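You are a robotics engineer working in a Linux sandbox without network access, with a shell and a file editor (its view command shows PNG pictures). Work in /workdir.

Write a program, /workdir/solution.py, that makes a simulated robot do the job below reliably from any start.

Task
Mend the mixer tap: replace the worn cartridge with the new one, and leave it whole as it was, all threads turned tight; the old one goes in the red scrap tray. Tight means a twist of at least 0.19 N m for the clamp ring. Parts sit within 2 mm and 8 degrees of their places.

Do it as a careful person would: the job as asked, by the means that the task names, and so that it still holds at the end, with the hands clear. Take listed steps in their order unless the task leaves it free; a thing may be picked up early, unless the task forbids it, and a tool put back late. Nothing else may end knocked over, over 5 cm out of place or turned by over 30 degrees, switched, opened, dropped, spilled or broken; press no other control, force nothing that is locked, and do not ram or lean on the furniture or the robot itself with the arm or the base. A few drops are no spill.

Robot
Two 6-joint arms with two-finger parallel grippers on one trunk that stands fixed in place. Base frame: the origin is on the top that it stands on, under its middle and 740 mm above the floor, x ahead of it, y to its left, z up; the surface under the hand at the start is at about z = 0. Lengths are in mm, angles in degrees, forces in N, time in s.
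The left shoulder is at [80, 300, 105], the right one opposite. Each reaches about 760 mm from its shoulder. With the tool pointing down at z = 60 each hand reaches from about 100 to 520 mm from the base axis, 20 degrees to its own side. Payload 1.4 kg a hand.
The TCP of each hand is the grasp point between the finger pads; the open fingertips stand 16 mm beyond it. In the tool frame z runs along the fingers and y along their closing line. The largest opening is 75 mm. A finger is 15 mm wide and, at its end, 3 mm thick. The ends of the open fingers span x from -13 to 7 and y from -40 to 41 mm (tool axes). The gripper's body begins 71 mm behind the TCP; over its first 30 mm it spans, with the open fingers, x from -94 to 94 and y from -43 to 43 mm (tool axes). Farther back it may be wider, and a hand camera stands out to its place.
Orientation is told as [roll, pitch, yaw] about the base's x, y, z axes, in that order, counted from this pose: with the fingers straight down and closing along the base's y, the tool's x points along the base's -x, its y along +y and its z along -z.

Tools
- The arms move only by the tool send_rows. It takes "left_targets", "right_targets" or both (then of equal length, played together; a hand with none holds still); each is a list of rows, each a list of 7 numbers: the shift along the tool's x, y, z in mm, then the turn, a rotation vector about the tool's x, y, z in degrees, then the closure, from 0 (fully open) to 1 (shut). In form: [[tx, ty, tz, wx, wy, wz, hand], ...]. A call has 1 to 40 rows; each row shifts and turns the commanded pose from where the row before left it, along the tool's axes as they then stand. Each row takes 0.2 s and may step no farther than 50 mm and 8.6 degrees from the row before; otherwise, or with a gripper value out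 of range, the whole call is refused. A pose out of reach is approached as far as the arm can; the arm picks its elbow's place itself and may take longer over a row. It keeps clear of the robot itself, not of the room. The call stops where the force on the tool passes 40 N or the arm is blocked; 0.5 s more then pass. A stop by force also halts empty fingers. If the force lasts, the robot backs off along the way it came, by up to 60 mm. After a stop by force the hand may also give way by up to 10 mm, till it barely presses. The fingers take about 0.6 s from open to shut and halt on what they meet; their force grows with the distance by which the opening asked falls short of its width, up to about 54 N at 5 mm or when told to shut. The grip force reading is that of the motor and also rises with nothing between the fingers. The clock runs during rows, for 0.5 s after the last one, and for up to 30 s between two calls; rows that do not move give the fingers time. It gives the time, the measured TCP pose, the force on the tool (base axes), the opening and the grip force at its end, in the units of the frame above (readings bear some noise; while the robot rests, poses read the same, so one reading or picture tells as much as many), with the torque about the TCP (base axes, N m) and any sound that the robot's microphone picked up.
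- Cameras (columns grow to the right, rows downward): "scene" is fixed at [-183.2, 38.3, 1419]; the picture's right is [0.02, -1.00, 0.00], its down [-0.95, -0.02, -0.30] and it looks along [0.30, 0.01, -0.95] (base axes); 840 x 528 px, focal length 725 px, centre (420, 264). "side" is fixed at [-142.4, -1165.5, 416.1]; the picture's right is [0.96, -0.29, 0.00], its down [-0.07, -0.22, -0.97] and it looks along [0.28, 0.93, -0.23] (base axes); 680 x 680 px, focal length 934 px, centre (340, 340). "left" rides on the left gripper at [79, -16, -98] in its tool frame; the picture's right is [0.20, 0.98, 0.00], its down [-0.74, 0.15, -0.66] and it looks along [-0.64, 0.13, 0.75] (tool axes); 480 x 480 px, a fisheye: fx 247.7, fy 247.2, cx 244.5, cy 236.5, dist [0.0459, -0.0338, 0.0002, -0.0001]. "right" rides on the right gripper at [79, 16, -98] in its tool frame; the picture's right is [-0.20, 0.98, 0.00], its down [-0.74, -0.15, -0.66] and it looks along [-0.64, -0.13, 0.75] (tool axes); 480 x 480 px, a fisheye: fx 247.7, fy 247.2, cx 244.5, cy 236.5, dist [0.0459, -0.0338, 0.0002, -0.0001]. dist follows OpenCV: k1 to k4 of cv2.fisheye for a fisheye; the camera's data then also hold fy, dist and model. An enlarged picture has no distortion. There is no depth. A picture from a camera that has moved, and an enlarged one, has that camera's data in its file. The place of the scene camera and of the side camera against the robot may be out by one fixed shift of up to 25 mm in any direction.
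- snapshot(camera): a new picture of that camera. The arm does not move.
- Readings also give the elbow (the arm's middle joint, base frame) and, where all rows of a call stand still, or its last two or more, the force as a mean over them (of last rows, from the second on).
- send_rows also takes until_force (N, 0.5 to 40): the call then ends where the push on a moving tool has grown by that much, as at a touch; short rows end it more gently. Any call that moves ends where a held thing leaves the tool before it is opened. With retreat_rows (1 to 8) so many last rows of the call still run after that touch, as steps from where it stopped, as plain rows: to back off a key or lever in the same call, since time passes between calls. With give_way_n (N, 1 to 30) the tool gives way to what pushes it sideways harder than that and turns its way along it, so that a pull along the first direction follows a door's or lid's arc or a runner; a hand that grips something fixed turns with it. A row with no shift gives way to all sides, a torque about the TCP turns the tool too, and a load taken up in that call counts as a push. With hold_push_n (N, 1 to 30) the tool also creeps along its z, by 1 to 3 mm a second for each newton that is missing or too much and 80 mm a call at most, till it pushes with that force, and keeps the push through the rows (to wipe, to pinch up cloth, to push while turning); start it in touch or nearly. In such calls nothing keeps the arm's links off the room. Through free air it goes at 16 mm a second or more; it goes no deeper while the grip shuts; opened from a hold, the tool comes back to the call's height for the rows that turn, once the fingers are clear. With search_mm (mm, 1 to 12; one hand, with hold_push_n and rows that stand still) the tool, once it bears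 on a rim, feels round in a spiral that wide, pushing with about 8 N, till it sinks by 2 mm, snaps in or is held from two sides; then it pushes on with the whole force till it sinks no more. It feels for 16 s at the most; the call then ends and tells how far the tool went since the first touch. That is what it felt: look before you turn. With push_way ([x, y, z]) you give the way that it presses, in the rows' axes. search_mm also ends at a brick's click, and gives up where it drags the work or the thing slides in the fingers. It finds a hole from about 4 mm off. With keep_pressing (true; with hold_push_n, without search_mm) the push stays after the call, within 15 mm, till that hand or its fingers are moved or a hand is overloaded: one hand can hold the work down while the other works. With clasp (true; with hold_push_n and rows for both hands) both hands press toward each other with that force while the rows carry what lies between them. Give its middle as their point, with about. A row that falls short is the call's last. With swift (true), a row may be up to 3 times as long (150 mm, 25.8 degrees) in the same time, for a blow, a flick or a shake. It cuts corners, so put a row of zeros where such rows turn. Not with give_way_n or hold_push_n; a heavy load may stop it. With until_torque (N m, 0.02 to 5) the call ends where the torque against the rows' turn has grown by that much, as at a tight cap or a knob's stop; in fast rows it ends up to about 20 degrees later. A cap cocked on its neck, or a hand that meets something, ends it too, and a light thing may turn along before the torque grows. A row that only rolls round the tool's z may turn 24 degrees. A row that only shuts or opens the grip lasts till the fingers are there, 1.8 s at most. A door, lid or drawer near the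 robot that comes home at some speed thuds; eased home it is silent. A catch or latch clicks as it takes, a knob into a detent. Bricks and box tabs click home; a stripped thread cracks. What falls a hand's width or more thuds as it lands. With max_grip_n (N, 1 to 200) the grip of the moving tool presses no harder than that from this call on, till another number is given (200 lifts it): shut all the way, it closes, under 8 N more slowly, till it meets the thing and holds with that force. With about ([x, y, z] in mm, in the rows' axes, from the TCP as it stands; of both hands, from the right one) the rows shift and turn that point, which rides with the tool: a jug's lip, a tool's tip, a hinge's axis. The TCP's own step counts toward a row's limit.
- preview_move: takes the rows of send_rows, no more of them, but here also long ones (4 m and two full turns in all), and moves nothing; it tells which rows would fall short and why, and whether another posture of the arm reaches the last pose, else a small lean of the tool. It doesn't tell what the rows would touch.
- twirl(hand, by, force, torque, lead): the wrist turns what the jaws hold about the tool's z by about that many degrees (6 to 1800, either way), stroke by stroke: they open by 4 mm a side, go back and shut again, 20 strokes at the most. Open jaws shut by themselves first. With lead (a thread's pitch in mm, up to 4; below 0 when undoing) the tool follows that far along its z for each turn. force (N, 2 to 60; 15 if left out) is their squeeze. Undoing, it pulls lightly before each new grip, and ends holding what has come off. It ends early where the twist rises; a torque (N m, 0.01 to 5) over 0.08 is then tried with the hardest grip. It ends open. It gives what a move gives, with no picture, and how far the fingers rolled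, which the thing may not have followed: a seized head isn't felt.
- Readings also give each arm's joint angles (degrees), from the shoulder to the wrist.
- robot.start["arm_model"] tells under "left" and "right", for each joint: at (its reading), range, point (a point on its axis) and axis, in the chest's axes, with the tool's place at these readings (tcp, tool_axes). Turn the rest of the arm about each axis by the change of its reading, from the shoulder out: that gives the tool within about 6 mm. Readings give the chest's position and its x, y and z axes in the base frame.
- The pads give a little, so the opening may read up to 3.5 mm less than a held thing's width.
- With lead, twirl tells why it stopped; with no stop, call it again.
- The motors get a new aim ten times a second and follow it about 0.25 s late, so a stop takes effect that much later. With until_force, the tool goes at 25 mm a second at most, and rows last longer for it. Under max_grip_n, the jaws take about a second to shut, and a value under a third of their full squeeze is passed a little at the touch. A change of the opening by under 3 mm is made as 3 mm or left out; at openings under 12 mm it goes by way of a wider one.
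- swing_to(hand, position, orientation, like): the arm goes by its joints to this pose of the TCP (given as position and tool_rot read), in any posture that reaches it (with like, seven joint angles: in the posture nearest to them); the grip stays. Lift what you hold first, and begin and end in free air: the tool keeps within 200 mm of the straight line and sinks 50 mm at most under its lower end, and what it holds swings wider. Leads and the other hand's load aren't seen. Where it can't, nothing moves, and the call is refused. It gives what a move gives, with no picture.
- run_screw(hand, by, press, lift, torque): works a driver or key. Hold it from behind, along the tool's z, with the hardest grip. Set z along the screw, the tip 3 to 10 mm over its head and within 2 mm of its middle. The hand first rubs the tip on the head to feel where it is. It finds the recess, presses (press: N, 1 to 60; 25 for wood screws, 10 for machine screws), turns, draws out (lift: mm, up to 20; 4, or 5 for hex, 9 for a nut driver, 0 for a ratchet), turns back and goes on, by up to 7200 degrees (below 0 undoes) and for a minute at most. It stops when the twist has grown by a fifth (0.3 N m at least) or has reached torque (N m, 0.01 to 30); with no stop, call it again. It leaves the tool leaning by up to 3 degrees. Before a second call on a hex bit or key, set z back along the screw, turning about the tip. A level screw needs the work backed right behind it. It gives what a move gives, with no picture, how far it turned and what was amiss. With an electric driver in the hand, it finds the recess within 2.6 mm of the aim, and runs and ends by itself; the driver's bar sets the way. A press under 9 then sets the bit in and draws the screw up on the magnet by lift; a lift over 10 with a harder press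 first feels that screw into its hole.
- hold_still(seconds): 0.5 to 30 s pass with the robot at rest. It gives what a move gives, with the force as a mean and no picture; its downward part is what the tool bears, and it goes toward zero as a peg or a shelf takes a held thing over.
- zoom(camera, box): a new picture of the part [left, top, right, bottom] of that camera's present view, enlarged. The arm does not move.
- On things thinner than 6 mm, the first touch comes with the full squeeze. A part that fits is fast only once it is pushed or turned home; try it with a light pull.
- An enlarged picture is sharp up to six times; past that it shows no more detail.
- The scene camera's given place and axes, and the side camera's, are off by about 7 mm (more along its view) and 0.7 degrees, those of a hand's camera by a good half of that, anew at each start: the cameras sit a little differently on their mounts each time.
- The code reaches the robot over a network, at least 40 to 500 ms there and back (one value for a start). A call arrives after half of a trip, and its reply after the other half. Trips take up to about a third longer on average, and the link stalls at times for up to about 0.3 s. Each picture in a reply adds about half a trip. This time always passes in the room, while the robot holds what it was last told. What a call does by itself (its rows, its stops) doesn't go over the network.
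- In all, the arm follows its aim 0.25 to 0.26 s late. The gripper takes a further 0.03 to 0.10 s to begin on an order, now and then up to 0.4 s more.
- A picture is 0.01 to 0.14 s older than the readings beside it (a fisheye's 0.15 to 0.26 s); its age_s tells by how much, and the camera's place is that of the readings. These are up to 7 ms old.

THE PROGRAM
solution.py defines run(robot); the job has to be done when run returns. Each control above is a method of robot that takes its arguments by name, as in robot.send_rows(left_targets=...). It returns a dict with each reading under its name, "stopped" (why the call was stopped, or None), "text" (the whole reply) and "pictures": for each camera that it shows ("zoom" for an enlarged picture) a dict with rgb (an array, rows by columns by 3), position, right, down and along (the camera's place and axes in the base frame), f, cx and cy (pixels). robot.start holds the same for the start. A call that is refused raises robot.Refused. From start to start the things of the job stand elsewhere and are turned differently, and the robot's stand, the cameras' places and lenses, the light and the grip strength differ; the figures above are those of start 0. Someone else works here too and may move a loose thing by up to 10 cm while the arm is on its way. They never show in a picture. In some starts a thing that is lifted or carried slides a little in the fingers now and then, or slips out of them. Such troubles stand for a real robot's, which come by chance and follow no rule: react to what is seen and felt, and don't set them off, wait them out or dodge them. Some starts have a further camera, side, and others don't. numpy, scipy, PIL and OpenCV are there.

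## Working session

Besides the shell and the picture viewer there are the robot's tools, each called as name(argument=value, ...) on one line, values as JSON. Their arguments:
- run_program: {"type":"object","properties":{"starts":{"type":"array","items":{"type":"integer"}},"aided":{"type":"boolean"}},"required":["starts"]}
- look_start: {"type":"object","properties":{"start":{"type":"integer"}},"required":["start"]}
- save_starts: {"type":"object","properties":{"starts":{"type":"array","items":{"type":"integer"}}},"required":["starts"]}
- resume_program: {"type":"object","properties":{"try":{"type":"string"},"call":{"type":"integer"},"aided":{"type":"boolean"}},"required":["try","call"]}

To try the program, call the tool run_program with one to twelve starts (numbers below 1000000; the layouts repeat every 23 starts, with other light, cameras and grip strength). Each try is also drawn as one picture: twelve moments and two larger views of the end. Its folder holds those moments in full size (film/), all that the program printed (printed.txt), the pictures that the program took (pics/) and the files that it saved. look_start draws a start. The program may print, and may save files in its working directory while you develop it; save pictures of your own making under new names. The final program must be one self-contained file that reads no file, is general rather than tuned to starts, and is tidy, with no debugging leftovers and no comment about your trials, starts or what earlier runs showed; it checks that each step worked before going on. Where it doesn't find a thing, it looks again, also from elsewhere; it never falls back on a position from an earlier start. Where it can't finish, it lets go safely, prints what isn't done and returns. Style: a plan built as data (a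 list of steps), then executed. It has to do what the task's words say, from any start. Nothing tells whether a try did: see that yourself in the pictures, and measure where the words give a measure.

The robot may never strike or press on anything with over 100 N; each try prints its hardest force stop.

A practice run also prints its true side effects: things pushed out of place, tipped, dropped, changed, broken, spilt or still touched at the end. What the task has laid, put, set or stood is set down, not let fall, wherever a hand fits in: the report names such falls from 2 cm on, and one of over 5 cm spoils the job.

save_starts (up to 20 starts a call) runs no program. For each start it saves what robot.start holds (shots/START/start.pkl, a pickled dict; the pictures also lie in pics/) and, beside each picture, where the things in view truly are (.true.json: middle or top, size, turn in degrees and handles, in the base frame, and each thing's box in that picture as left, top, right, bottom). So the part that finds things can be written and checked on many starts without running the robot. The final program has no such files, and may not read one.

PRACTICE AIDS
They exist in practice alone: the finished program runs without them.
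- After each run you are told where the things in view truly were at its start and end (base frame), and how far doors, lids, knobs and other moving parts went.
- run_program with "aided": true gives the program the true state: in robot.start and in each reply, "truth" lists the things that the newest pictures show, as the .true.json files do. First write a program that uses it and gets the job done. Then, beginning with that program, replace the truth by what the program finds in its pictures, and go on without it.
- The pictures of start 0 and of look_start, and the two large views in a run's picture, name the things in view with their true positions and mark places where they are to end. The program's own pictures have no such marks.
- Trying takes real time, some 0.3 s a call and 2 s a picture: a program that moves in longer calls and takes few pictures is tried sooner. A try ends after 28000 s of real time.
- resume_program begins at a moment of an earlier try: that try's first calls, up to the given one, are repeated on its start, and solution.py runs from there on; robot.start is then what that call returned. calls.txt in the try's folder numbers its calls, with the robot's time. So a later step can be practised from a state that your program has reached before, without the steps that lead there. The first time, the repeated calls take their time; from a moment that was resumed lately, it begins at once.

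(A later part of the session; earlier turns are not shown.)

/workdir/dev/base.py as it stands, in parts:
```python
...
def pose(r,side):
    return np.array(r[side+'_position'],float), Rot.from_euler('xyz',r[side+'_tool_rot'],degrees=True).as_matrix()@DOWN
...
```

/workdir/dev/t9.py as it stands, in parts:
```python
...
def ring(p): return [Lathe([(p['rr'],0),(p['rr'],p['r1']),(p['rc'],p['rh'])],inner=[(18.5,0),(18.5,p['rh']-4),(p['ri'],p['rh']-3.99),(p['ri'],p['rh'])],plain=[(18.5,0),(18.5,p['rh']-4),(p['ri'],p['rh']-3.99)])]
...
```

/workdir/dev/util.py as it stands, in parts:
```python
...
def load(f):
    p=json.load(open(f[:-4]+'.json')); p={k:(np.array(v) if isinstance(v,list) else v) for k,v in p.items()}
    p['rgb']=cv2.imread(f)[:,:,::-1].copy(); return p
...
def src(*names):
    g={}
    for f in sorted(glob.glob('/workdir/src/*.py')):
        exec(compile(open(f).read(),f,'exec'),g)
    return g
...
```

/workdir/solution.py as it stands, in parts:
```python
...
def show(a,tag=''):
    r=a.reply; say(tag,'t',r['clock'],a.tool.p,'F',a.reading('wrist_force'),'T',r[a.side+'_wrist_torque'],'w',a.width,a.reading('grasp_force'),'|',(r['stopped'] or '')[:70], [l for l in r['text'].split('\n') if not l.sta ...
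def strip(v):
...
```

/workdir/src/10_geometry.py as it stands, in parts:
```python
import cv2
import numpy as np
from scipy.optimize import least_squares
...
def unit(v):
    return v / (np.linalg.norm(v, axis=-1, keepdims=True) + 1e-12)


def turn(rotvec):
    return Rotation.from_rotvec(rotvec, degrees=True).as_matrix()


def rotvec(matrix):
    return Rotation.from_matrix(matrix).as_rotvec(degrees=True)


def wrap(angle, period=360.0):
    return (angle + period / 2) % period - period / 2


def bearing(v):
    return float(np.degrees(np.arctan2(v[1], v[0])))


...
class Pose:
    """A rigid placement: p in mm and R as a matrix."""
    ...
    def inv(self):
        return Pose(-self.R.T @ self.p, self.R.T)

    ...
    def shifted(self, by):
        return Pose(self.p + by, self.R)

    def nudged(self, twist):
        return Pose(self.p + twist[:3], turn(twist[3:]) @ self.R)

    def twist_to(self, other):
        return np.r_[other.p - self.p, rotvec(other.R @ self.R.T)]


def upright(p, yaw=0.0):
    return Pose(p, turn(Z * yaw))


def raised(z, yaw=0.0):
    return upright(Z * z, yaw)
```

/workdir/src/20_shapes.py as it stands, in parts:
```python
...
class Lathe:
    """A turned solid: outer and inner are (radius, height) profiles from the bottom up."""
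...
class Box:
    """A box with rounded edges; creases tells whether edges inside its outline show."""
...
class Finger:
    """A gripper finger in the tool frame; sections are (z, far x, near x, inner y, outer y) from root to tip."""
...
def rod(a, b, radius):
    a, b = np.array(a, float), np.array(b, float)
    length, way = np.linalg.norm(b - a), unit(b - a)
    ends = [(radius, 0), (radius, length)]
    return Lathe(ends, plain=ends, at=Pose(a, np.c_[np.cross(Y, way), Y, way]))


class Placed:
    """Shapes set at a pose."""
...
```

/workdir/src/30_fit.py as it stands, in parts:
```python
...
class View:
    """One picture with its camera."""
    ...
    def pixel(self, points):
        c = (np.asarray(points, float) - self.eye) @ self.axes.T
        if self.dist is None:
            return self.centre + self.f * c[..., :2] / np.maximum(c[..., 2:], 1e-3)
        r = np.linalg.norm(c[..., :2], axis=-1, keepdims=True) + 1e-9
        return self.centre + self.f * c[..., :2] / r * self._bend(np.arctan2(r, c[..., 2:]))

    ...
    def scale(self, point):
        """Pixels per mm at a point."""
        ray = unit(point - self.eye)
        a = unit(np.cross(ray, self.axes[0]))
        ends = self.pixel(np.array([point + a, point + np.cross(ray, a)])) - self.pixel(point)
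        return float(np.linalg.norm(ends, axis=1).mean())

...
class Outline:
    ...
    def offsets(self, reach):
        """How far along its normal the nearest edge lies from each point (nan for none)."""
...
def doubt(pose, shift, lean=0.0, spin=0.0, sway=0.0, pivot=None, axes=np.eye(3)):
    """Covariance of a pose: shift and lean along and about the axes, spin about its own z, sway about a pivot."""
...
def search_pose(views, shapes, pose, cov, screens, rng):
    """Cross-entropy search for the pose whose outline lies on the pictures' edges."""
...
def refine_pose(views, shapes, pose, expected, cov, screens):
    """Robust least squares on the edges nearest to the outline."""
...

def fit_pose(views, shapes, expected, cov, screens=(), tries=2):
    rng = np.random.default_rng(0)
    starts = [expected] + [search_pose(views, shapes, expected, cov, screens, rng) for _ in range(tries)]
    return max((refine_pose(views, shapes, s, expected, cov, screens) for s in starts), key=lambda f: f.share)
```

View /workdir/v/a.png

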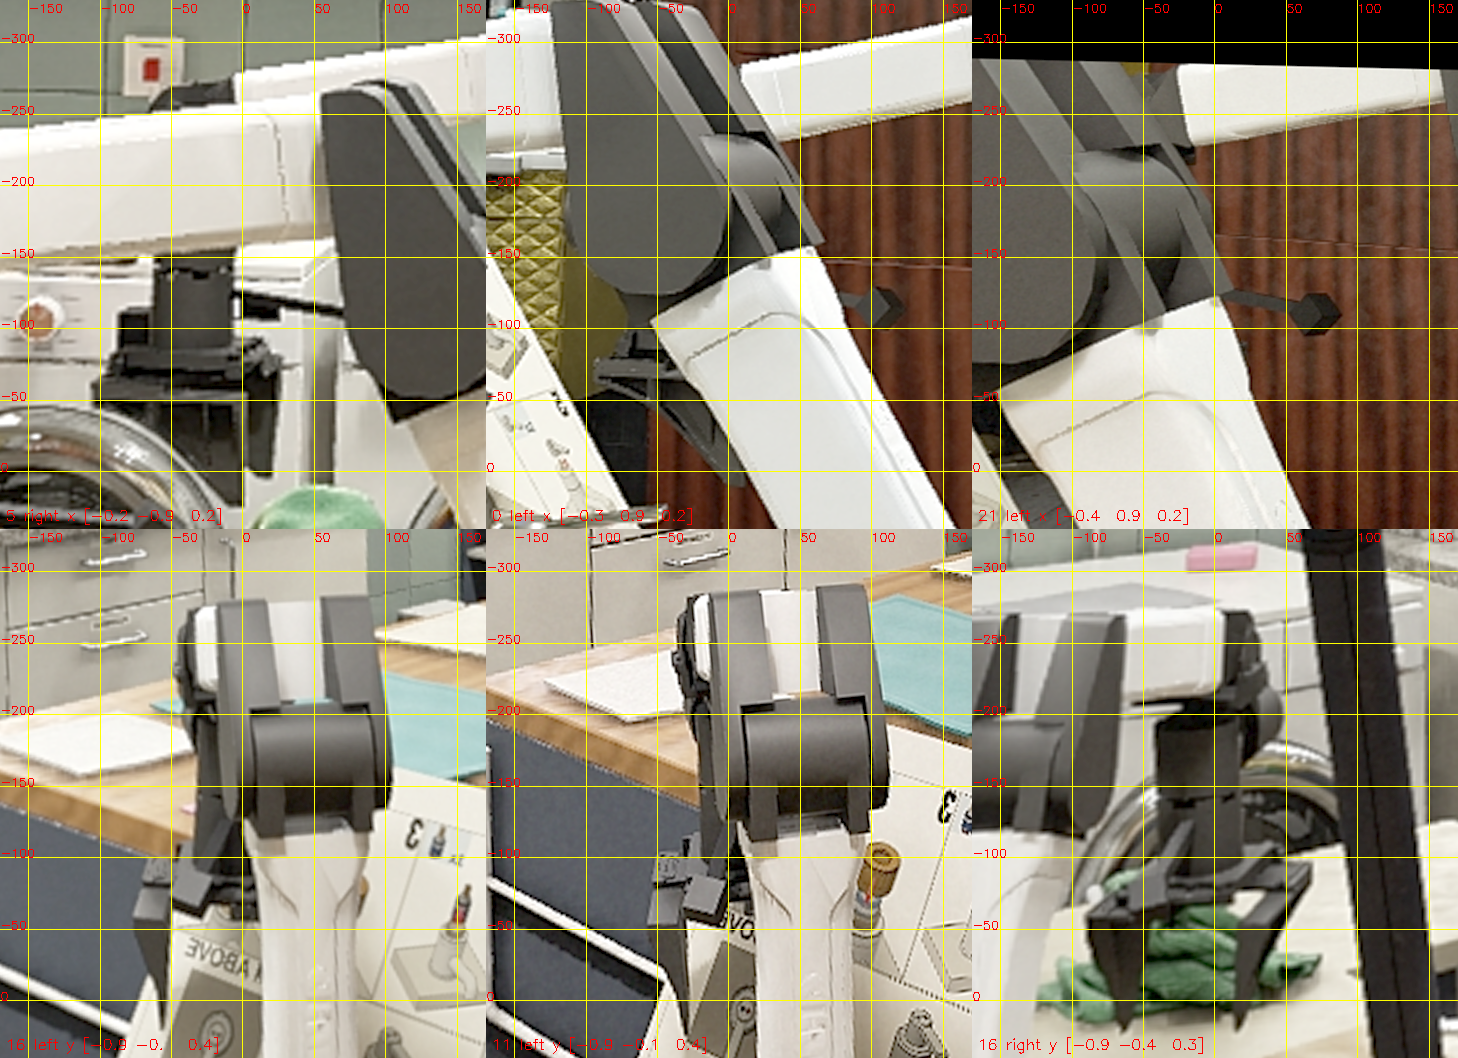

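```bash
cd /workdir; cat > src/25_parts.py <<'EOF'
# ---------------------------------------------------------------- the parts (mm; z up from each part's foot)
# The tap's x runs along its spout, the lever's along its blade, a cartridge's along the slot in its foot.

def dot(y):
    return Lathe([(2.95, -0.01), (2.95, 0)], plain=[(2.95, -0.01)], at=Pose((0, y, 24.2)))


BOARD_TOP = 8.0
BODY = [Box((123.8, 150, 24.3), raised(12.15), 4.5, creases=False),
        Lathe([(28, 24.3), (28, 26.5), (25.5, 29), (25.6, 86.7), (25.35, 88.3), (18.07, 88.31), (18.07, 99.15), (17.25, 100)],
              inner=[(0, 78), (16.1, 78.01), (16.1, 100)], plain=[(0, 78), (16.1, 78.01), (18.07, 88.31)]),
        rod((20, 0, 51.8), (85, 0, 63.5), 10.1),
        Box((26.8, 3.7, 8), raised(78), 0.3, creases=False)]
CARTRIDGE = [Lathe([(14.15, 0), (14.5, 4.7), (14.53, 33.05), (13.5, 34.1), (10.05, 34.11), (10.05, 42.1), (9, 43.1)],
                   lines=[(14.53, 6.9), (14.53, 9.95), (14.53, 24), (14.53, 30)]),
             Box((9.08, 9.08, 20), raised(50.1), 1.2)]
RING = [Lathe([(21.77, 0), (21.77, 25.3), (21.4, 25.8)], inner=[(18.3, 0), (18.3, 21.8), (11.04, 21.81), (11.04, 25.8)],
              plain=[(18.3, 21.8), (11.04, 21.81)])]
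DOME = [Lathe([(25.5, 0), (25.5, 30), (22.5, 33)], inner=[(23, 0), (23, 30), (12, 30.01), (12, 33)], plain=[(23, 30)])]
LEVER = [Lathe([(15, 0), (15, 21.5), (12.5, 24.15)]),
         Box((60, 14, 5), Pose((39.6, 0, 23.5), turn(Y * -8)), 1.0, creases=False), dot(5), dot(-5)]
FINGER = [(-71, -50, 5.5, 1.8, 35), (-30, -48.1, 5.3, 1.8, 15.7), (-10.1, -31, 5.1, 0.95, 7.6), (16.6, -8.1, 5.1, -0.15, 2.7)]
ANY_WAY = tuple(range(0, 360, 15))


def fingers(width):
    return [Finger(FINGER, side, width) for side in (1, -1)]


@dataclass(eq=False)
class Part:
    name: str
    shapes: list
    seat: float         # height of its foot in the whole tap
    entry: float        # height of its foot where it leaves the rest of the tap
    height: float
    radius: float
    pinch: float        # where the fingers hold it, above its foot
    width: float        # its width there
    facings: tuple      # its own bearings along which the fingers may point
    spins: tuple        # turns that leave it as it was
    blade: float = 0.0  # how far it stands out along its x
    place: str = "tap"  # "tap", "hand", "table" or "lost"
    pose: Pose = None   # in the frame of its place

    def balls(self):
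        """Balls (x, y, z, radius) that cover it."""
        stack = [(0, 0, z, self.radius) for z in np.linspace(12, self.height - 12, 3)]
        return np.array(stack + [(x, 0, self.height, 9) for x in np.arange(20, self.blade, 15)])


def tap_parts():
    cartridge = dict(shapes=CARTRIDGE, seat=78, entry=100, height=60, radius=15, pinch=55, width=9,
                     facings=(0, 90, 180, 270), spins=(0, 180))
    parts = {
        "worn": Part("worn cartridge", **cartridge),
        "ring": Part("clamp ring", RING, 90.3, 138, 26, 22, 14, 43.5, (0,), ANY_WAY),
        "dome": Part("dome cover", DOME, 88.3, 138, 33, 26, 14, 51, (0,), ANY_WAY),
        "lever": Part("lever", LEVER, 122, 138, 26, 15, 12.5, 30, (162, 171, 180, 189, 198), (0,), blade=70),
        "new": Part("new cartridge", **cartridge, place="lost"),
    }
    for part in parts.values():
        part.pose = raised(part.seat)
    return parts


EOF
python3 - <<'EOF'
s=open('src/10_geometry.py').read()
s=s.replace("import cv2\n","from dataclasses import dataclass\n\nimport cv2\n"); open('src/10_geometry.py','w').write(s)
EOF
cat > src/40_arm.py <<'EOF'
# ---------------------------------------------------------------- one arm

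DOWN = np.diag([-1.0, 1.0, -1.0])
HAND = Pose((1.3, 0.9, -3.7))           # the fingers' frame in the TCP's
PINCH = np.array([-4.0, 0.0, 10.0])     # the spot between the pads that holds a part
FULL_OPENING = 75.0


def attitude(azimuth, tilt):
    """The tool with its closing line level and its fingers tilted from straight down toward the azimuth."""
    return turn(Z * azimuth) @ turn(Y * -tilt) @ DOWN


def pinching(point, R):
    return Pose(point - R @ PINCH, R)


class Kinematics:
    JOINTS = [0, 1, 3, 4, 5, 6]

    def __init__(self, start, side):
        model = start["arm_model"][side]
        chest = Pose(start["chest position"], np.array(start["chest axes"]).T)
        self.rest, self.limits, points, axes = (np.array(model[k])[self.JOINTS] for k in ("at", "range", "point", "axis"))
        self.points, self.axes = chest(points), unit(axes @ chest.R.T)
        self.tool = chest * Pose(model["tcp"], Rotation.from_matrix(np.array(model["tool_axes"]).T).as_matrix()) * HAND
        self.foot = self.points[0] * (1, 1, 0)

    def chain(self, q):
        """The hand's pose, and each joint's place and axis."""
        link, points, axes = Pose(), [], []
        for point, axis, R in zip(self.points, self.axes, turn(self.axes * (q - self.rest)[:, None])):
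            points.append(link(point))
            axes.append(link.R @ axis)
            link = link * Pose(point - R @ point, R)
        return link * self.tool, np.array(points), np.array(axes)

    def solve(self, pose):
        """Joint angles for a pose, and whether they reach it."""
        azimuth = bearing(pose.p - self.foot)
        spin = wrap(bearing(pose.R[:, 1]) - 90 - azimuth)
        q = np.array([azimuth * self.axes[0, 2], 0, 105, 60, 90, spin * np.sign(self.axes[5, 2])])
        for _ in range(25):
            tool, points, axes = self.chain(q)
            miss = tool.twist_to(pose)
            if np.abs(miss).max() < 0.02:
                return q, True
            rate = np.r_[np.cross(axes, tool.p - points).T * np.pi / 180, axes.T]
            step = np.linalg.solve(rate.T @ rate + 1e-3 * np.eye(6), rate.T @ miss)
            q = q + step * min(1.0, 25 / np.abs(step).max())
        return q, False


class Arm:
    """Moves one hand and takes its pictures, allowing for the errors of its joints and its camera."""
    SHAKE = (4.0, -3.2, 2.5, -1.9, 1.3, -0.8, 0.4, 0.0)
    OFFSET_DOUBT = (0.3, 0.6, 0.8, 2.0, 2.0, 4.0)

    def __init__(self, robot, side):
        self.robot, self.side = robot, side
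        self.joints = Kinematics(robot.start, side)
        self.closure = 0.0
        self.offsets = np.zeros(6)
        self.mount = Pose()
        self.take(robot.start)
        self.lens, self.lens_pose = robot.start["pictures"][side], self.read

    def take(self, reply):
        self.reply = reply
        R = Rotation.from_euler("xyz", self.reading("tool_rot"), degrees=True).as_matrix()
        self.read = Pose(self.reading("position"), R @ DOWN) * HAND
        self.angles = self.joints.solve(self.read)[0]
        self.tool = self.pose_at(self.angles)
        self.width = float(self.reading("grip_width"))

    def reading(self, name):
        return np.array(self.reply[f"{self.side}_{name}"], float)

    def azimuth(self, point):
        return bearing(point - self.joints.foot)

    def pose_at(self, angles):
        return self.joints.chain(angles + self.offsets)[0]

    def angles_for(self, pose):
        return self.joints.solve(pose)[0] - self.offsets

    def margin(self, pose):
        """How many degrees the joints keep from their ends at a pose (below 0: out of reach)."""
        q, reached = self.joints.solve(pose)
        q, limits = q - self.offsets, self.joints.limits
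        return float(np.minimum(q - limits[:, 0], limits[:, 1] - q).min()) if reached else -90.0

    def learn(self, sightings, guess):
        """Find the joints' offsets from (angles, pose in the hand's frame) of one upright thing.

        Gives the thing's pose and the worst misfit."""
        def misses(x):
            thing = guess.nudged(np.r_[x[6:9], 0, 0, x[9]])
            seen = np.array([thing.twist_to(self.joints.chain(q + x[:6])[0] * pose) for q, pose in sightings])
            return np.r_[np.ravel(seen / (0.5, 0.5, 0.5, 0.2, 0.2, 0.3)), x / (*self.OFFSET_DOUBT, 40, 40, 2, 30)]

        best = least_squares(misses, np.zeros(10), loss="soft_l1")
        self.offsets = best.x[:6]
        self.take(self.reply)
        return guess.nudged(np.r_[best.x[6:9], 0, 0, best.x[9]]), float(np.abs(best.fun[:-10]).max())

    # ---- moving

    def play(self, path, **options):
        """Run through joint angles, counted from the first; tells why it stopped early, if it did."""
        poses = [self.joints.chain(q)[0] * HAND.inv for q in path]
        rows = []
        for a, b in zip(poses, poses[1:]):
            twist = a.twist_to(b)
            n = int(1 + max(np.linalg.norm(twist[:3]) / 45, np.linalg.norm(twist[3:]) / 8.4))
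            for k in range(n):
                step = a.nudged(twist * k / n).inv * a.nudged(twist * (k + 1) / n)
                rows.append([float(v) for v in (*step.p, *rotvec(step.R), self.closure)])
        for first in range(0, len(rows), 40):
            self.take(self.robot.send_rows(**{f"{self.side}_targets": rows[first:first + 40]}, **options))
            if self.reply["stopped"]:
                break
        return self.reply["stopped"]

    def shaken(self, pose):
        """A dying shake about a pose, which frees the joints from their friction."""
        way = turn(Z * self.azimuth(pose.p)) @ np.array([1.0, 0.5, 0.6])
        return [self.angles_for(pose.nudged(np.r_[way, 0, 0, 0.15] * a)) for a in self.SHAKE]

    def follow(self, poses, shake=False, **options):
        path = [self.angles, *map(self.angles_for, poses)]
        return self.play(path + (self.shaken(poses[-1]) if shake else []), **options)

    def line(self, goal, pace=12.0, **options):
        """Go straight to a pose, by so many mm a row."""
        twist = self.tool.twist_to(goal)
        n = int(1 + max(np.linalg.norm(twist[:3]) / pace, np.linalg.norm(twist[3:]) / 4))
        return self.follow([self.tool.nudged(twist * k / n) for k in range(1, n + 1)], **options)

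    def shift(self, by, **options):
        return self.line(self.tool.shifted(by), **options)

    def swing(self, route):
        """The joint angles of a gentle move through these joint angles."""
        path = [self.angles]
        for b in route:
            a = path[-1]
            n = int(1 + max(np.linalg.norm(self.pose_at(b).p - self.pose_at(a).p) / 22, np.abs(b - a).sum() / 7))
            share = np.linspace(0, 1, n + 1)[1:]
            path += [a + (b - a) * s for s in 0.35 * (1 - np.cos(np.pi * share)) + 0.3 * share]
        return path

    def grip(self, opening):
        self.closure = float(np.clip(1 - opening / FULL_OPENING, 0, 1))
        self.play([self.angles] * 4)

    def balls(self):
        """Balls (x, y, z, radius) that cover the hand and its camera."""
        finger = [(-2, 2, 9, 8), (-13, 5, -10, 17), (-22, 10, -36, 26), (-25, 15, -65, 30)]
        camera = self.lens_pose.inv(self.lens["position"])
        return np.array([(x, side * (self.width / 2 + y), z, r) for x, y, z, r in finger for side in (1, -1)]
                        + [(-44, 0, -90, 42), (-82, 0, -80, 28), (-44, 0, -150, 45), (40, camera[1] / 2, -112, 16),
                           (*(camera + (6, 0, -8)), 24)])

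    # ---- looking

    def view_of(self, picture, read):
        """A picture taken at a reading, with its camera put where it is believed to be now."""
        fix = self.tool * self.mount.inv * read.inv
        axes = {k: fix.R @ picture[k] for k in ("right", "down", "along")}
        return View({**picture, **axes, "position": fix(picture["position"])})

    def snapshot(self):
        return self.view_of(self.robot.snapshot(camera=self.side)["pictures"][self.side], self.read)

    def zoom(self, centre, radius):
        """An enlarged picture of a ball."""
        box = frame(self.view_of(self.lens, self.lens_pose), centre, radius, 30)
        return self.view_of(self.robot.zoom(camera=self.side, box=box)["pictures"]["zoom"], self.read)

    def fingers(self):
        return Placed(fingers(self.width), self.tool)


def frame(view, centre, radius, least):
    """The box in a view around a ball."""
    half = np.clip(radius * view.scale(centre), least, view.size.min() / 2 - 1)
    middle = np.clip(view.pixel(centre), half, view.size - half)
    return [int(v) for v in (*(middle - half), *(middle + half))]


EOF
cat > dev/t11.py <<'EOF'
from util import *
globals().update(src())
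import time
class R: pass
def T_(s):
    T={}
    for f in glob.glob(f'/workdir/shots/{s}/pics/*.true.json'):
        d=json.load(open(f)); d=d if isinstance(d,list) else d.get('things',d)
        for t in d: T[t['name']]=t
    return T
if __name__=='__main__':
  for s in range(23):
    r=R(); r.start=pickle.load(open(f'shots/{s}/start.pkl','rb')); T=T_(s); a=Arm(r,'left' if s==5 else 'right')
    tap=upright([*T['dome cover']['centre'][:2],8],T['dome cover']['yaw']-90); az=a.azimuth(tap.p)
    m=[a.margin(pinching(tap((0,0,112)),attitude(az+d,0))) for d in (-105,-90,-45,0,45,90,105)]
    new=upright(T['new cartridge']['centre']-Z*30,T['new cartridge']['yaw']+90)
    best=max((min(max(min(a.margin(P*raised(z,sp)*pinching(Z*55,attitude(f,t))) for z in zs) for sp in (0,180)) for P,zs in ((new,(0,40)),(tap,(78,115)))),f,t) for f in (0,90) for t in (10,20,30,40))
    lev=max((min(a.margin(tap*raised(z)*pinching(Z*12.5,attitude(f,t))) for z in (122,165)),f,t) for f in (162,180,198) for t in (20,30))
    lf=T['mixer tap leaflet']; 
    print(s,'r %d'%np.linalg.norm(tap.p-a.joints.foot),np.round(m).astype(int),'cart',np.round(best),'lever',np.round(lev),'L',np.round(r.start['left_position']),'R',np.round(r.start['right_position']),'leaf',lf['centre'][:2],lf['yaw'],lf['size'] if s==0 else '')
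EOF
time python3 dev/t11.py
```

```text
0 r 364 [9 8 5 4 5 8 9] cart [22.  0. 30.] lever [ 27. 198.  30.] L [393. 296. 109.] R [ 398. -295.  125.] leaf [639.0, 257.0] -90.0 [420.0, 193.0, 265.0]
1 r 316 [12 11 10  9 10 11 12] cart [26. 90. 30.] lever [ 20. 198.  30.] L [395. 295. 113.] R [ 397. -296.  119.] leaf [613.0, 204.0] -92.0 
2 r 249 [12 12 12 12 12 12 12] cart [24.  0. 40.] lever [ 23. 198.  30.] L [395. 296. 112.] R [ 399. -295.  119.] leaf [636.0, 152.0] -91.0 
3 r 259 [12 12 12 12 12 12 12] cart [27.  0. 30.] lever [ 26. 198.  30.] L [396. 295. 113.] R [ 398. -296.  119.] leaf [607.0, 167.0] -89.0 
4 r 328 [11 11  9  8  9 11 11] cart [23. 90. 40.] lever [ 27. 198.  30.] L [397. 296. 113.] R [ 398. -295.  119.] leaf [624.0, 261.0] -92.0 
5 r 301 [12 12 11 10 11 12 12] cart [13.  0. 20.] lever [ 29. 180.  30.] L [397. 295. 128.] R [ 396. -295.  122.] leaf [638.0, 563.0] -86.0 
6 r 327 [11 11  9  8  9 11 11] cart [25.  0. 40.] lever [ 26. 198.  30.] L [398. 295. 113.] R [ 397. -296.  119.] leaf [626.0, 265.0] -89.0 
7 r 327 [11 11  9  8  9 11 11] cart [26.  0. 40.] lever [ 29. 198.  30.] L [396. 295. 113.] R [ 398. -295.  119.] leaf [634.0, 157.0] -89.0 
8 r 295 [12 12 11 11 11 12 12] cart [20.  0. 30.] lever [ 29. 198.  30.] L [398. 295. 119.] R [ 399. -296.  119.] leaf [612.0, 267.0] -88.0 
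9 r 288 [12 12 11 11 11 12 12] cart [30.  0. 30.] lever [ 28. 180.  30.] L [398. 295. 119.] R [ 397. -295.  119.] leaf [650.0, 159.0] -93.0 
10 r 286 [12 12 11 11 11 12 12] cart [30.  0. 40.] lever [ 28. 180.  30.] L [398. 295. 115.] R [ 397. -296.  121.] leaf [629.0, 159.0] -95.0 
11 r 321 [12 11 10  9  9 11 12] cart [38.  0. 40.] lever [ 29. 162.  30.] L [298. 244. 126.] R [ 397. -296.  119.] leaf [354.0, 371.0] -48.0 
12 r 283 [12 12 12 11 11 12 12] cart [26.  0. 30.] lever [ 28. 198.  30.] L [397. 295. 112.] R [ 397. -295.  119.] leaf [657.0, 262.0] -91.0 
13 r 322 [12 11  9  9  9 11 12] cart [22.  0. 30.] lever [ 29. 198.  30.] L [393. 295. 122.] R [ 308. -297.  127.] leaf [634.0, 168.0] -88.0 
14 r 299 [12 12 11 10 11 12 12] cart [16. 90. 20.] lever [ 16. 198.  30.] L [394. 295. 114.] R [ 397. -296.  119.] leaf [636.0, 165.0] -90.0 
15 r 352 [10  9  7  5  7  9 10] cart [14.  0. 20.] lever [ 30. 198.  30.] L [395. 295. 113.] R [ 398. -295.  119.] leaf [630.0, 213.0] -94.0 
16 r 351 [10  9  7  6  7  9 10] cart [37.  0. 40.] lever [ 30. 162.  30.] L [298. 243. 136.] R [ 396. -296.  126.] leaf [354.0, 364.0] -46.0 
17 r 336 [11 10  8  7  8 10 11] cart [25.  0. 30.] lever [ 29. 198.  30.] L [396. 295. 113.] R [ 397. -295.  119.] leaf [619.0, 157.0] -92.0 
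18 r 269 [12 12 12 12 12 12 12] cart [30.  0. 40.] lever [ 26. 198.  30.] L [397. 295. 112.] R [ 397. -295.  119.] leaf [651.0, 217.0] -90.0 
19 r 349 [10 10  7  6  7  9 10] cart [18.  0. 20.] lever [ 30. 198.  30.] L [392. 296. 114.] R [ 397. -296.  119.] leaf [625.0, 253.0] -89.0 
20 r 240 [12 12 12 12 12 12 12] cart [15.  0. 40.] lever [ 18. 198.  30.] L [398. 295. 112.] R [ 398. -296.  119.] leaf [635.0, 155.0] -90.0 
21 r 298 [12 12 11 10 11 12 12] cart [17.  0. 20.] lever [ 29. 198.  30.] L [394. 296. 114.] R [ 397. -296.  119.] leaf [656.0, 213.0] -94.0 
22 r 310 [12 12 10 10 10 12 12] cart [32. 90. 40.] lever [ 23. 198.  30.] L [398. 295. 104.] R [ 394. -295.  124.] leaf [638.0, 212.0] -85.0 
real	0m3.354s
user	0m2.776s
sys	0m0.292s
```

```bash
cd /workdir; python3 - <<'EOF'
s=open('src/30_fit.py').read()
a=s.index('def fit_pose')
s=s[:a]+'''def fit_pose(views, shapes, expected, cov, screens=(), tries=2, near=None):
    """The best fit about an expected pose; near is a rough fit from which to start."""
    rng = np.random.default_rng(0)
    start, spread = (expected, cov) if near is None else (near.pose, np.linalg.inv(np.linalg.inv(near.cov) / 25 + np.linalg.inv(cov)))
    starts = [start] + [search_pose(views, shapes, start, spread, screens, rng) for _ in range(tries)]
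    return max((refine_pose(views, shapes, s, expected, cov, screens) for s in starts), key=lambda f: f.share)


'''
open('src/30_fit.py','w').write(s)
EOF
cat > src/60_job.py <<'EOF'
# ---------------------------------------------------------------- the job

SEEN = 0.55         # share of a model's edges that must show
THREAD_PITCH = 1.5
TIGHT = 0.45        # N m at the wrist, which includes the wrist's own friction
PUSH_HOME = 30.0


class Trouble(Exception):
    """A step has not worked."""


def need(condition, trouble):
    if not condition:
        raise Trouble(trouble)


class Job:
    def __init__(self, robot):
        self.robot = robot
        self.arms = {side: Arm(robot, side) for side in ("left", "right")}
        self.arm = self.arms["right"]
        self.parts = tap_parts()
        self.tap = self.board = self.tray = None

    # ---- what is where

    def at(self, *places):
        return [part for part in self.parts.values() if part.place in places]

    def world(self, part):
        return {"tap": self.tap, "hand": self.arm.tool}.get(part.place, Pose()) * part.pose

    def put(self, part, place, pose):
        part.place = place
        part.pose = {"tap": self.tap, "hand": self.arm.tool}.get(place, Pose()).inv * pose

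    def tap_shapes(self, apart=None):
        return BODY + [Placed(part.shapes, part.pose) for part in self.at("tap") if part is not apart]

    def tap_top(self):
        return max([100.0] + [part.pose.p[2] + part.height for part in self.at("tap")])

    def posts(self, apart=None):
        """Upright cylinders (x, y, radius, top) that cover what stands on the table."""
        def on(pose, *cylinders):
            return [(*pose((x, y, 0))[:2], r, pose.p[2] + top) for x, y, r, top in cylinders]

        posts = [(0, 0, 60, 900)]
        if self.tap is not None and not (apart and apart.place == "tap"):
            spout_top = 156 if self.parts["lever"].place == "tap" else 80
            posts += on(self.tap, (0, 0, 27, self.tap_top()), *[(x, 0, 14, spout_top) for x in (35, 60, 85)],
                        (108, 0, 14, 80), *[(x, y, 36, 25) for x in (-36, 0, 36) for y in (-49, 0, 49)])
        if self.board is not None:
            posts += on(self.board, (95, 170, 14, 16), (-95, -170, 14, 16))
        if self.tray is not None and apart is not self.parts["worn"]:
            posts += on(self.tray, *[(x, y, 34, 26) for x in (-31, 0, 31) for y in (-21, 21)])
        for part in self.at("table"):
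            if part is not apart:
                posts += [(x, y, r, z + r) for x, y, z, r in balls_at(self.world(part), part.balls())]
        for other in self.arms.values():
            if other is not self.arm:
                posts += [(*(other.joints.foot + (other.tool.p - other.joints.foot) * k)[:2], 90, 400) for k in (0, 0.4, 0.8, 1.1)]
        return np.array(posts)

    def load(self):
        """Balls that cover the hand and what it holds, in the hand's frame."""
        return np.concatenate([self.arm.balls()] + [balls_at(part.pose, part.balls()) for part in self.at("hand")])

    # ---- looking

    def screens(self, apart):
        return [self.arm.fingers()] + [Placed(part.shapes, self.world(part)) for part in self.at("hand") if part is not apart]

    def sight(self, shapes, expected, cov, screens, focus, radius):
        """Find shapes in a wide picture, then exactly in an enlarged one."""
        wide = self.arm.snapshot()
        rough = fit_pose([wide], shapes, expected, cov, screens)
        views = [wide, self.arm.zoom(rough.pose(Z * focus), radius)]
        return views, fit_pose(views, shapes, expected, cov, screens, tries=1, near=rough)

    def see_tap(self, apart=None, focus=None, radius=45, shift=3.0, sway=0.3):
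        """Look at the tap, leaving one of its parts out of the fit; gives the pictures."""
        screens = self.screens(None) + ([Placed(apart.shapes, self.world(apart))] if apart and apart.place == "tap" else [])
        cov = doubt(self.tap, shift, spin=shift, sway=sway, pivot=self.arm.tool.p)
        views, fit = self.sight(self.tap_shapes(apart), self.tap, cov, screens, focus or self.tap_top() - 25, radius)
        log_fit("tap", views, fit, self.tap * raised(110), fit.pose * raised(110))  # DEV
        need(fit.share > SEEN, "the tap is not where it was")
        self.tap = fit.pose
        return views

    def see_on_tap(self, part):
        views = self.see_tap(part, focus=part.pose.p[2] + part.height / 2)
        pose, screens = self.world(part), self.screens(None) + [Placed(self.tap_shapes(part), self.tap)]
        fit = fit_pose(views, part.shapes, pose, doubt(pose, (0.7, 0.7, 3), 1.5, spin=2), screens)
        log_fit(part.name + " on tap", views, fit, pose, fit.pose)  # DEV
        need(fit.share > SEEN, f"the {part.name} does not show on the tap")
        self.put(part, "tap", fit.pose)

    def see_on_table(self, part, shift=4.0):
        pose = self.world(part)
        cov = doubt(pose, (shift, shift, 2), 0.4, spin=shift if len(part.spins) < 3 else 0)
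        views, fit = self.sight(part.shapes, pose, cov, self.screens(None), part.height / 2, max(42, part.blade * 0.8))
        log_fit(part.name + " on table", views, fit, pose, fit.pose)  # DEV
        need(fit.share > SEEN, f"the {part.name} is not where it was")
        part.pose = fit.pose
        return views

    def see_in_hand(self, part, views=None):
        pose = self.world(part)
        need(abs(self.arm.width - part.width + 1) < 3.5, f"the {part.name} is not between the fingers")
        views = views or [self.arm.zoom(pose((part.blade / 4, 0, part.height / 2)), 48)]
        pivot = pose * raised(part.pinch)
        cov = doubt(pivot, (2.5, 0.7, 2.5), (0.7, 4, 0.7), spin=2 if part.blade else 0, axes=self.arm.tool.R)
        fit = fit_pose(views, [Placed(part.shapes, raised(-part.pinch))], pivot, cov, self.screens(part))
        log_fit(part.name + " in hand", views, fit, pivot, fit.pose)  # DEV
        need(fit.share > SEEN, f"the {part.name} does not show in the hand")
        self.put(part, "hand", fit.pose * raised(-part.pinch))

    # ---- moving about

    def travel(self, goal):
        """Go to a pose, as low as the things in between allow."""
        arm, load, posts = self.arm, self.load(), self.posts()
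        need(arm.margin(goal) > 0, "a pose is out of reach")
        limits = arm.joints.limits

        def path_at(level):
            over = [np.clip(arm.angles_for(pose.shifted(Z * (level - pose.p[2]))), limits[:, 0] + 3, limits[:, 1] - 3)
                    for pose in (arm.tool, goal) if pose.p[2] < level]
            return arm.swing([*over, arm.angles_for(goal)])

        def room(path):
            fine = [a + (b - a) * k / 2 for a, b in zip(path, path[1:]) for k in (1, 2)]
            return min(clearance(balls_at(arm.pose_at(q), load), posts) for q in fine)

        wanted = min(20.0, *(clearance(balls_at(pose, load), posts) - 2 for pose in (arm.tool, goal)))
        paths = (path_at(level) for level in (0, 90, 120, 150, 180, 210, 240, 270))
        path = next((path for path in paths if room(path) >= wanted), None) or path_at(270)
        say("travel", goal.p, len(path), "room %.0f wanted %.0f" % (room(path), wanted))  # DEV
        stopped = arm.play(path + arm.shaken(goal))
        need(not stopped, stopped)

    def go(self, goal, **options):
        stopped = self.arm.line(goal, **options)
        need(not stopped, stopped)

    def ease(self, poses, posts):
        """How well the arm can take up these poses: far from joint ends and things, and not much turned."""
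        arm = self.arm
        room = min(min(arm.margin(pose), clearance(balls_at(pose, arm.balls()), posts)) for pose in poses)
        turned = abs(wrap(bearing(poses[0].R[:, 1]) - 90 - arm.azimuth(poses[0].p)))
        return min(room, 14) - turned / 30

    def best_spin(self, pose, spins, grip, rise, posts):
        """Among the like placings of a part, the one that is easiest with a grip: (ease, pose)."""
        natural = self.arm.azimuth(pose.p) - bearing((pose * grip).R[:, 1]) + 90
        placings = [pose * raised(0, spin) for spin in spins if abs(wrap(spin - natural)) < 112]
        rated = [(self.ease([p * grip, (p * grip).shifted(Z * rise)], posts), p) for p in placings]
        return max(rated, key=lambda pair: pair[0], default=(-99, pose))

    def choose_grip(self, part, for_tap):
        """The hand's pose in the part's frame, easy both here and at the tap."""
        pose, posts, rated = self.world(part), self.posts(part), []
        rise = part.entry + 12 - part.seat
        for facing in part.facings:
            for tilt in (20, 28, 36, 10):
                grip = pinching(Z * part.pinch, attitude(facing, tilt))
                ease, placing = self.best_spin(pose, part.spins, grip, rise if part.place == "tap" else 40, posts)
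                if for_tap:
                    ease = min(ease, self.best_spin(self.tap * raised(part.seat), part.spins, grip, rise, posts[:1])[0])
                rated.append((ease - abs(tilt - 20) / 6, placing, grip))
        ease, placing, grip = max(rated, key=lambda entry: entry[0])
        say("grip", part.name, "ease %.1f" % ease, "tilt %.0f" % (180 - grip.lean), "off %.0f" % wrap(bearing((placing * grip).R[:, 1]) - 90 - self.arm.azimuth(pose.p)))  # DEV
        need(ease > -5, f"the {part.name} is out of reach")
        self.put(part, part.place, placing)
        return grip

    # ---- taking and setting down

    def see(self, part):
        if part.place == "tap":
            self.see_tap(focus=part.pose.p[2] + part.height / 2)
        else:
            self.see_on_table(part)

    def pick(self, part, for_tap=False):
        arm = self.arm
        arm.grip(min(FULL_OPENING, part.width + 32))
        grip = self.choose_grip(part, for_tap)
        on_tap = part.place == "tap"
        rise = (self.tap_top() - part.pose.p[2] if on_tap else part.height) - part.pinch + 26
        self.travel((self.world(part) * grip).shifted(Z * rise))
        self.see(part)
        self.go((self.world(part) * grip).shifted(Z * rise / 2))
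        self.go((self.world(part) * grip).shifted(Z * 3), until_force=12)
        self.see(part)
        self.go(self.world(part) * grip, shake=True)
        say("at grip", arm.tool.twist_to(self.world(part) * grip))  # DEV
        arm.grip(0)
        show(arm, "gripped")  # DEV
        need(abs(arm.width - part.width + 1) < 3.5, f"the fingers missed the {part.name}")
        lift = max(45, part.entry + 12 - part.pose.p[2]) if on_tap else 25
        goal = arm.tool.shifted(Z * lift)
        self.put(part, "hand", self.world(part))
        self.go(goal, pace=4)
        show(arm, "lifted")  # DEV
        need(goal.p[2] - arm.tool.p[2] < 8, f"the {part.name} does not come off")
        self.see_in_hand(part)

    def hold(self, part, for_tap=False):
        if part.place != "hand":
            self.pick(part, for_tap)

    def free_spot(self, part):
        """An upright pose on the board where the held part and the hand have room."""
        arm, posts, load, rated = self.arm, self.posts(), self.load(), []
        for x in range(-105, 106, 15):
            for y in range(-225, 226, 15):
                point = self.board((x, y, 0))
                spot = upright(point, arm.azimuth(point) + 90 - bearing(part.pose.inv.R[:, 1]))
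                room = clearance(balls_at(spot * part.pose.inv, load), posts)
                reach = np.linalg.norm(point - arm.joints.foot)
                rated.append((min(room, 45) - np.linalg.norm(point - self.tap.p) / 12 - abs(reach - 290) / 12, spot))
        spots = (spot for _, spot in sorted(rated, key=lambda pair: -pair[0]) if arm.margin(spot * part.pose.inv) > 8)
        spot = next(spots, None)
        need(spot, "the board has no free spot")
        return spot

    def set_down(self, part, spot, over=20.0):
        arm = self.arm
        self.travel((spot * part.pose.inv).shifted(Z * over))
        self.see_in_hand(part)
        self.go((spot * part.pose.inv).shifted(Z * 8))
        for force in (4, 7):
            touched = arm.shift(-Z * 24, pace=2.5, until_force=force)
            above = self.world(part).p[2] - spot.p[2]
            show(arm, "down %.1f" % above)  # DEV
            if above < 3:
                break
        need(touched and above < 7 and arm.width > part.width - 4.5, f"the {part.name} did not come down on its spot")
        self.put(part, "table", self.world(part))
        arm.grip(part.width + 20)
        self.go(arm.tool.shifted(Z * (part.height - part.pinch + 22)))
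        self.see_on_table(part)

    # ---- the thread

    def ring_grip(self, ring, offset):
        return pinching(self.tap(Z * (ring.pose.p[2] + ring.pinch)), attitude(self.arm.azimuth(self.tap.p) + offset, 0))

    def roll(self, by, rise=0.0, pace=8.0, **options):
        """Turn the hand about the tap's axis, counterclockwise from above."""
        axis, n = upright(self.tap(Z * 105)), int(np.ceil(abs(by) / pace))
        start = axis.inv * self.arm.tool
        return self.arm.follow([axis * raised(rise * min(1, 3 * k / n), by * k / n) * start for k in range(1, n + 1)], **options)

    def take_ring(self, ring, offset):
        """Shut the fingers on the ring, with the hand straight down and turned by offset."""
        arm = self.arm
        arm.grip(ring.width + 20)
        if np.linalg.norm(arm.tool.p - self.ring_grip(ring, 0).p) > 15:
            self.travel(pinching(self.tap(Z * 165), attitude(arm.azimuth(self.tap.p), 20)))
            self.see_on_tap(ring)
            self.go(self.ring_grip(ring, 0), until_force=12)
        self.roll(wrap(bearing(self.ring_grip(ring, offset).R[:, 1]) - bearing(arm.tool.R[:, 1]) - offset) + offset)
        self.see_on_tap(ring)
        self.go(self.ring_grip(ring, offset), shake=True)
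        arm.grip(0)
        need(abs(arm.width - ring.width + 1) < 3.5, "the fingers missed the clamp ring")

    def leave_ring(self, ring):
        arm = self.arm
        arm.grip(ring.width + 20)
        self.roll(wrap(arm.azimuth(self.tap.p) + 90 - bearing(arm.tool.R[:, 1])))
        self.see_on_tap(ring)
        self.go(pinching(self.tap(Z * 165), attitude(arm.azimuth(self.tap.p), 20)))

    # ---- the steps

    def calibrate(self):
        """Learn where the camera sits on the hand, and the joints' offsets from several views of the tap."""
        arm = self.arm
        view = arm.zoom(arm.tool.p, 62)
        fit = fit_pose([view], fingers(arm.width), arm.tool, doubt(arm.tool, 4.5, sway=0.35, pivot=view.eye), tries=4)
        log_fit("fingers", [view], fit, arm.tool, fit.pose)  # DEV
        need(fit.share > 0.7, "the fingers do not show clearly")
        arm.mount = arm.mount * arm.tool.inv * fit.pose
        sightings, guess = [], self.tap * raised(120)
        for tilt, roll in ((20, 0), (17, 55), (17, -55), (35, 0)):
            self.travel(Pose(self.tap(Z * 195), attitude(arm.azimuth(self.tap.p), tilt) @ turn(Z * roll)))
            self.see_tap(focus=110, radius=55, shift=8 / (1 + len(sightings)), sway=3 / (1 + len(sightings)) ** 2)
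            sightings.append((arm.angles, arm.tool.inv * self.tap * raised(120)))
            middle, misfit = arm.learn(sightings, guess)
            self.tap = middle * raised(-120)
            say("offsets", arm.offsets, self.tap.p, misfit)  # DEV
        need(misfit < 5, "the views of the tap do not agree")

    def lay_aside(self, part):
        self.hold(part)
        self.set_down(part, self.free_spot(part))

    def unscrew(self, ring):
        arm = self.arm
        for _ in range(16):
            self.take_ring(ring, -85)
            start = arm.tool.p[2]
            stopped = self.roll(170, rise=9)
            show(arm, "undone z %.2f rise %.1f" % (ring.pose.p[2], arm.tool.p[2] - start))  # DEV
            need(not stopped, stopped)
            free = arm.tool.p[2] - start > 5
            arm.shift(-Z * 9, pace=3, until_force=5)
            ring.pose = raised(ring.pose.p[2] + THREAD_PITCH / 2 * (not free))
            if free:
                return self.leave_ring(ring)
        raise Trouble("the clamp ring does not come off its thread")

    def scrap(self, part):
        self.hold(part)
        _, spot = self.best_spin(self.tray, ANY_WAY, part.pose.inv, 50, self.posts(part))
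        self.set_down(part, spot, over=50)

    def align(self, part, height, spin):
        """Bring the held part over the tap, with its foot at a height."""
        for _ in range(4):
            views = self.see_tap(focus=height + 5, radius=48)
            self.see_in_hand(part, views)
            goal = self.tap * raised(height, spin)
            miss = self.world(part).twist_to(goal)
            say("align", height, miss)  # DEV
            if np.linalg.norm(miss[:2]) < 0.7 and abs(miss[2]) < 3 and np.linalg.norm(miss[3:]) < 1.2:
                return
            self.go(goal * part.pose.inv, shake=True, until_force=15)

    def fit(self, part):
        arm = self.arm
        self.hold(part, for_tap=True)
        rise = part.entry + 12 - part.seat
        _, seat = self.best_spin(self.tap * raised(part.seat), part.spins, part.pose.inv, rise, self.posts()[:1])
        spin = (self.tap.inv * seat).yaw
        self.travel((seat * part.pose.inv).shifted(Z * rise))
        mouth = MOUTH[part.name]
        self.align(part, mouth + 6, spin)
        goal = self.tap * raised(part.seat - 36, spin) * part.pose.inv
        start = arm.tool
        for k in range(1, 30):  # DEV
            arm.follow([arm.tool.shifted(-Z * 1.5), arm.tool.shifted(-Z * 3)])  # DEV
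            show(arm, "push %s" % (self.tap.inv * self.world(part)).p)  # DEV
            if arm.reading("wrist_force")[2] > (6 if part.name == "clamp ring" else 28):  # DEV
                break  # DEV
        arm.shift(Z * (arm.reading("wrist_force")[2] - 2))
        show(arm, "eased")  # DEV
        self.put(part, "tap", self.tap * raised((self.tap.inv * self.world(part)).p[2], spin))
        arm.grip(part.width + 20)
        self.see_on_tap(part)
        say("seated", part.pose.p, part.pose.lean, part.pose.yaw)  # DEV
        self.go(arm.tool.shifted(Z * (self.tap_top() - part.pose.p[2] - part.pinch + 26)))

    def tighten(self, ring):
        arm = self.arm
        for _ in range(16):
            self.take_ring(ring, 85)
            stopped = self.roll(-170, rise=-5, until_torque=0.2)
            show(arm, "done up z %.2f yaw %.0f" % (ring.pose.p[2], bearing(arm.tool.R[:, 1])))  # DEV
            ring.pose = raised(max(ring.seat, ring.pose.p[2] - THREAD_PITCH / 2))
            if stopped:
                for k in range(14):  # DEV
                    self.roll(-2.5)  # DEV
                    show(arm, "twist yaw %.1f" % bearing(arm.tool.R[:, 1]))  # DEV
                    if arm.reading("wrist_torque")[2] > TIGHT:  # DEV
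                        return self.leave_ring(ring)  # DEV


MOUTH = {"new cartridge": 100, "clamp ring": 100, "dome cover": 116, "lever": 138}


def balls_at(pose, balls):
    return np.c_[pose(balls[:, :3]), balls[:, 3]]


def clearance(balls, posts):
    beside = np.linalg.norm(balls[:, None, :2] - posts[:, :2], axis=-1) - posts[:, 2]
    above = balls[:, None, 2] - posts[:, 3]
    gap = np.where((beside > 0) & (above > 0), np.hypot(beside, above), np.maximum(beside, above))
    return float((gap - balls[:, None, 3]).min())


PLAN = [
    ("calibrate the arm at the tap", Job.calibrate, None),
    ("take the lever off", Job.lay_aside, "lever"),
    ("take the dome cover off", Job.lay_aside, "dome"),
    ("unscrew the clamp ring", Job.unscrew, "ring"),
    ("take the clamp ring off", Job.lay_aside, "ring"),
    ("put the worn cartridge in the scrap tray", Job.scrap, "worn"),
    ("put the new cartridge in", Job.fit, "new"),
    ("set the clamp ring on", Job.fit, "ring"),
    ("tighten the clamp ring", Job.tighten, "ring"),
    ("put the dome cover on", Job.fit, "dome"),
    ("put the lever on", Job.fit, "lever"),
]


EOF
cat > dev/hooks.py <<'EOF'
import pickle, time, copy, traceback
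OUT=open('log.txt','w'); FITS=open('fits.pkl','wb'); NFIT=[0]; T0=time.time()
np.set_printoptions(precision=1,suppress=True,linewidth=200)
def say(*a): print(*a,file=OUT,flush=True)
def truth(r): return {t['name']:t for t in r['truth']}
def show(a,tag=''):
    r=a.reply; say(tag,'| t',r['clock'],a.tool.p,'F',a.reading('wrist_force'),'T',r[a.side+'_wrist_torque'],'w',a.width,a.reading('grasp_force'),(r['stopped'] or '')[:110], *[l for l in r['text'].split('\n') if not l.startswith(('left_','right_','chest','clock','stopped')) and 'allow a turn' not in l])
def log_fit(tag,views,fit,before,after):
    NFIT[0]+=1; say('  #%d'%NFIT[0],tag,'%.2f'%fit.share,'n',fit.points,'moved',before.twist_to(after))
    o=fit.outlines[-1]; im=o.view.rgb[:,:,::-1].copy()
    if len(o.at):
        for u,d in zip(o.at,o.offsets(3)): cv2.circle(im,tuple(int(x) for x in np.round(u*8)),8,(0,255,0) if abs(d)<max(1,.22*o.scale) else (0,0,255),-1,cv2.LINE_AA,3)
    cv2.putText(im,'%s %.2f'%(tag,fit.share),(4,im.shape[0]-8),0,.6,(255,0,255),2)
    cv2.imwrite('fit%03d.jpg'%NFIT[0],im,[1,80])
class Counted:
    def __init__(s,robot,start=None): s._r=robot; s.n=0; s.start=start or robot.start; s.Refused=robot.Refused
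    def __getattr__(s,k):
        f=getattr(s._r,k)
        def g(**kw): s.n+=1; return f(**kw)
        return g
def save_state(job,k):
    P=lambda p: None if p is None else (p.p,p.R)
    d=dict(n=job.robot.n,k=k,side=job.arm.side,tap=P(job.tap),board=P(job.board),tray=P(job.tray),parts={n:(p.place,P(p.pose)) for n,p in job.parts.items()},
      arms={s:(a.offsets,P(a.mount),a.closure,{k:v for k,v in a.reply.items() if k not in('pictures','truth')}) for s,a in job.arms.items()},extra={k:v for k,v in job.__dict__.items() if isinstance(v,(int,float,np.ndarray))})
    pickle.dump(d,open('state%d.pkl'%k,'wb'))
    if k==0: pickle.dump(job.robot.start,open('start.pkl','wb'))
def load_state(robot,path,k):
    d=pickle.load(open(f'/workdir/runs/{path}/state{k}.pkl','rb')); st=pickle.load(open(f'/workdir/runs/{path}/start.pkl','rb')); pickle.dump(st,open('start.pkl','wb'))
    job=Job(Counted(robot,st)); job.robot.n=d['n']; P=lambda p: None if p is None else Pose(*p)
    job.tap,job.board,job.tray=P(d['tap']),P(d['board']),P(d['tray']); job.arm=job.arms[d['side']]; job.__dict__.update(d['extra'])
    for n,(pl,p) in d['parts'].items(): job.parts[n].place=pl; job.parts[n].pose=P(p)
    for s,(o,m,c,r) in d['arms'].items(): a=job.arms[s]; a.offsets=o; a.mount=P(m); a.closure=c; a.take(r)
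    return job
EOF
cat > dev/aided.py <<'EOF'
def run(robot):
    if RESUME: job=load_state(robot,*RESUME); first=RESUME[1]
    else:
        job=Job(Counted(robot)); first=0; T=truth(robot.start); d=T['dome cover']
        job.tap=upright([*d['centre'][:2],8],d['yaw']-90); b=T['mixer tap board']; job.board=upright([*b['centre'][:2],8],b['yaw']+90)
        t=T['red scrap tray']; job.tray=upright([*t['centre'][:2],12],t['yaw']); n=T['new cartridge']
        job.put(job.parts['new'],'table',upright(np.array(n['centre'])-Z*30,n['yaw']+90))
        if job.tap.p[1]>100: job.arm=job.arms['left']
        a=job.arm; a.line(Pose(a.tool.p+Z*100,attitude(0,25)))
    for k,(what,step,name) in enumerate(PLAN):
        if k<first: continue
        save_state(job,k); say('==',k,what,'call',job.robot.n,'real %.0f'%(time.time()-T0))
        try: step(job,*([job.parts[name]] if name else []))
        except Trouble as e: print('TROUBLE',what,e); show(job.arm,'trouble'); return
    say('done',job.robot.n,'real %.0f'%(time.time()-T0))
EOF
cat > dev/b.sh <<'EOF'
# usage: b.sh runner.py ["('run',k)"]
cd /workdir; { cat src/*.py dev/hooks.py; echo "RESUME=${2:-None}"; [ -n "$1" ] && cat "$1"; } > solution.py; python3 -m py_compile solution.py
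EOF
sh dev/b.sh dev/aided.py
```

```text
(no output)
```

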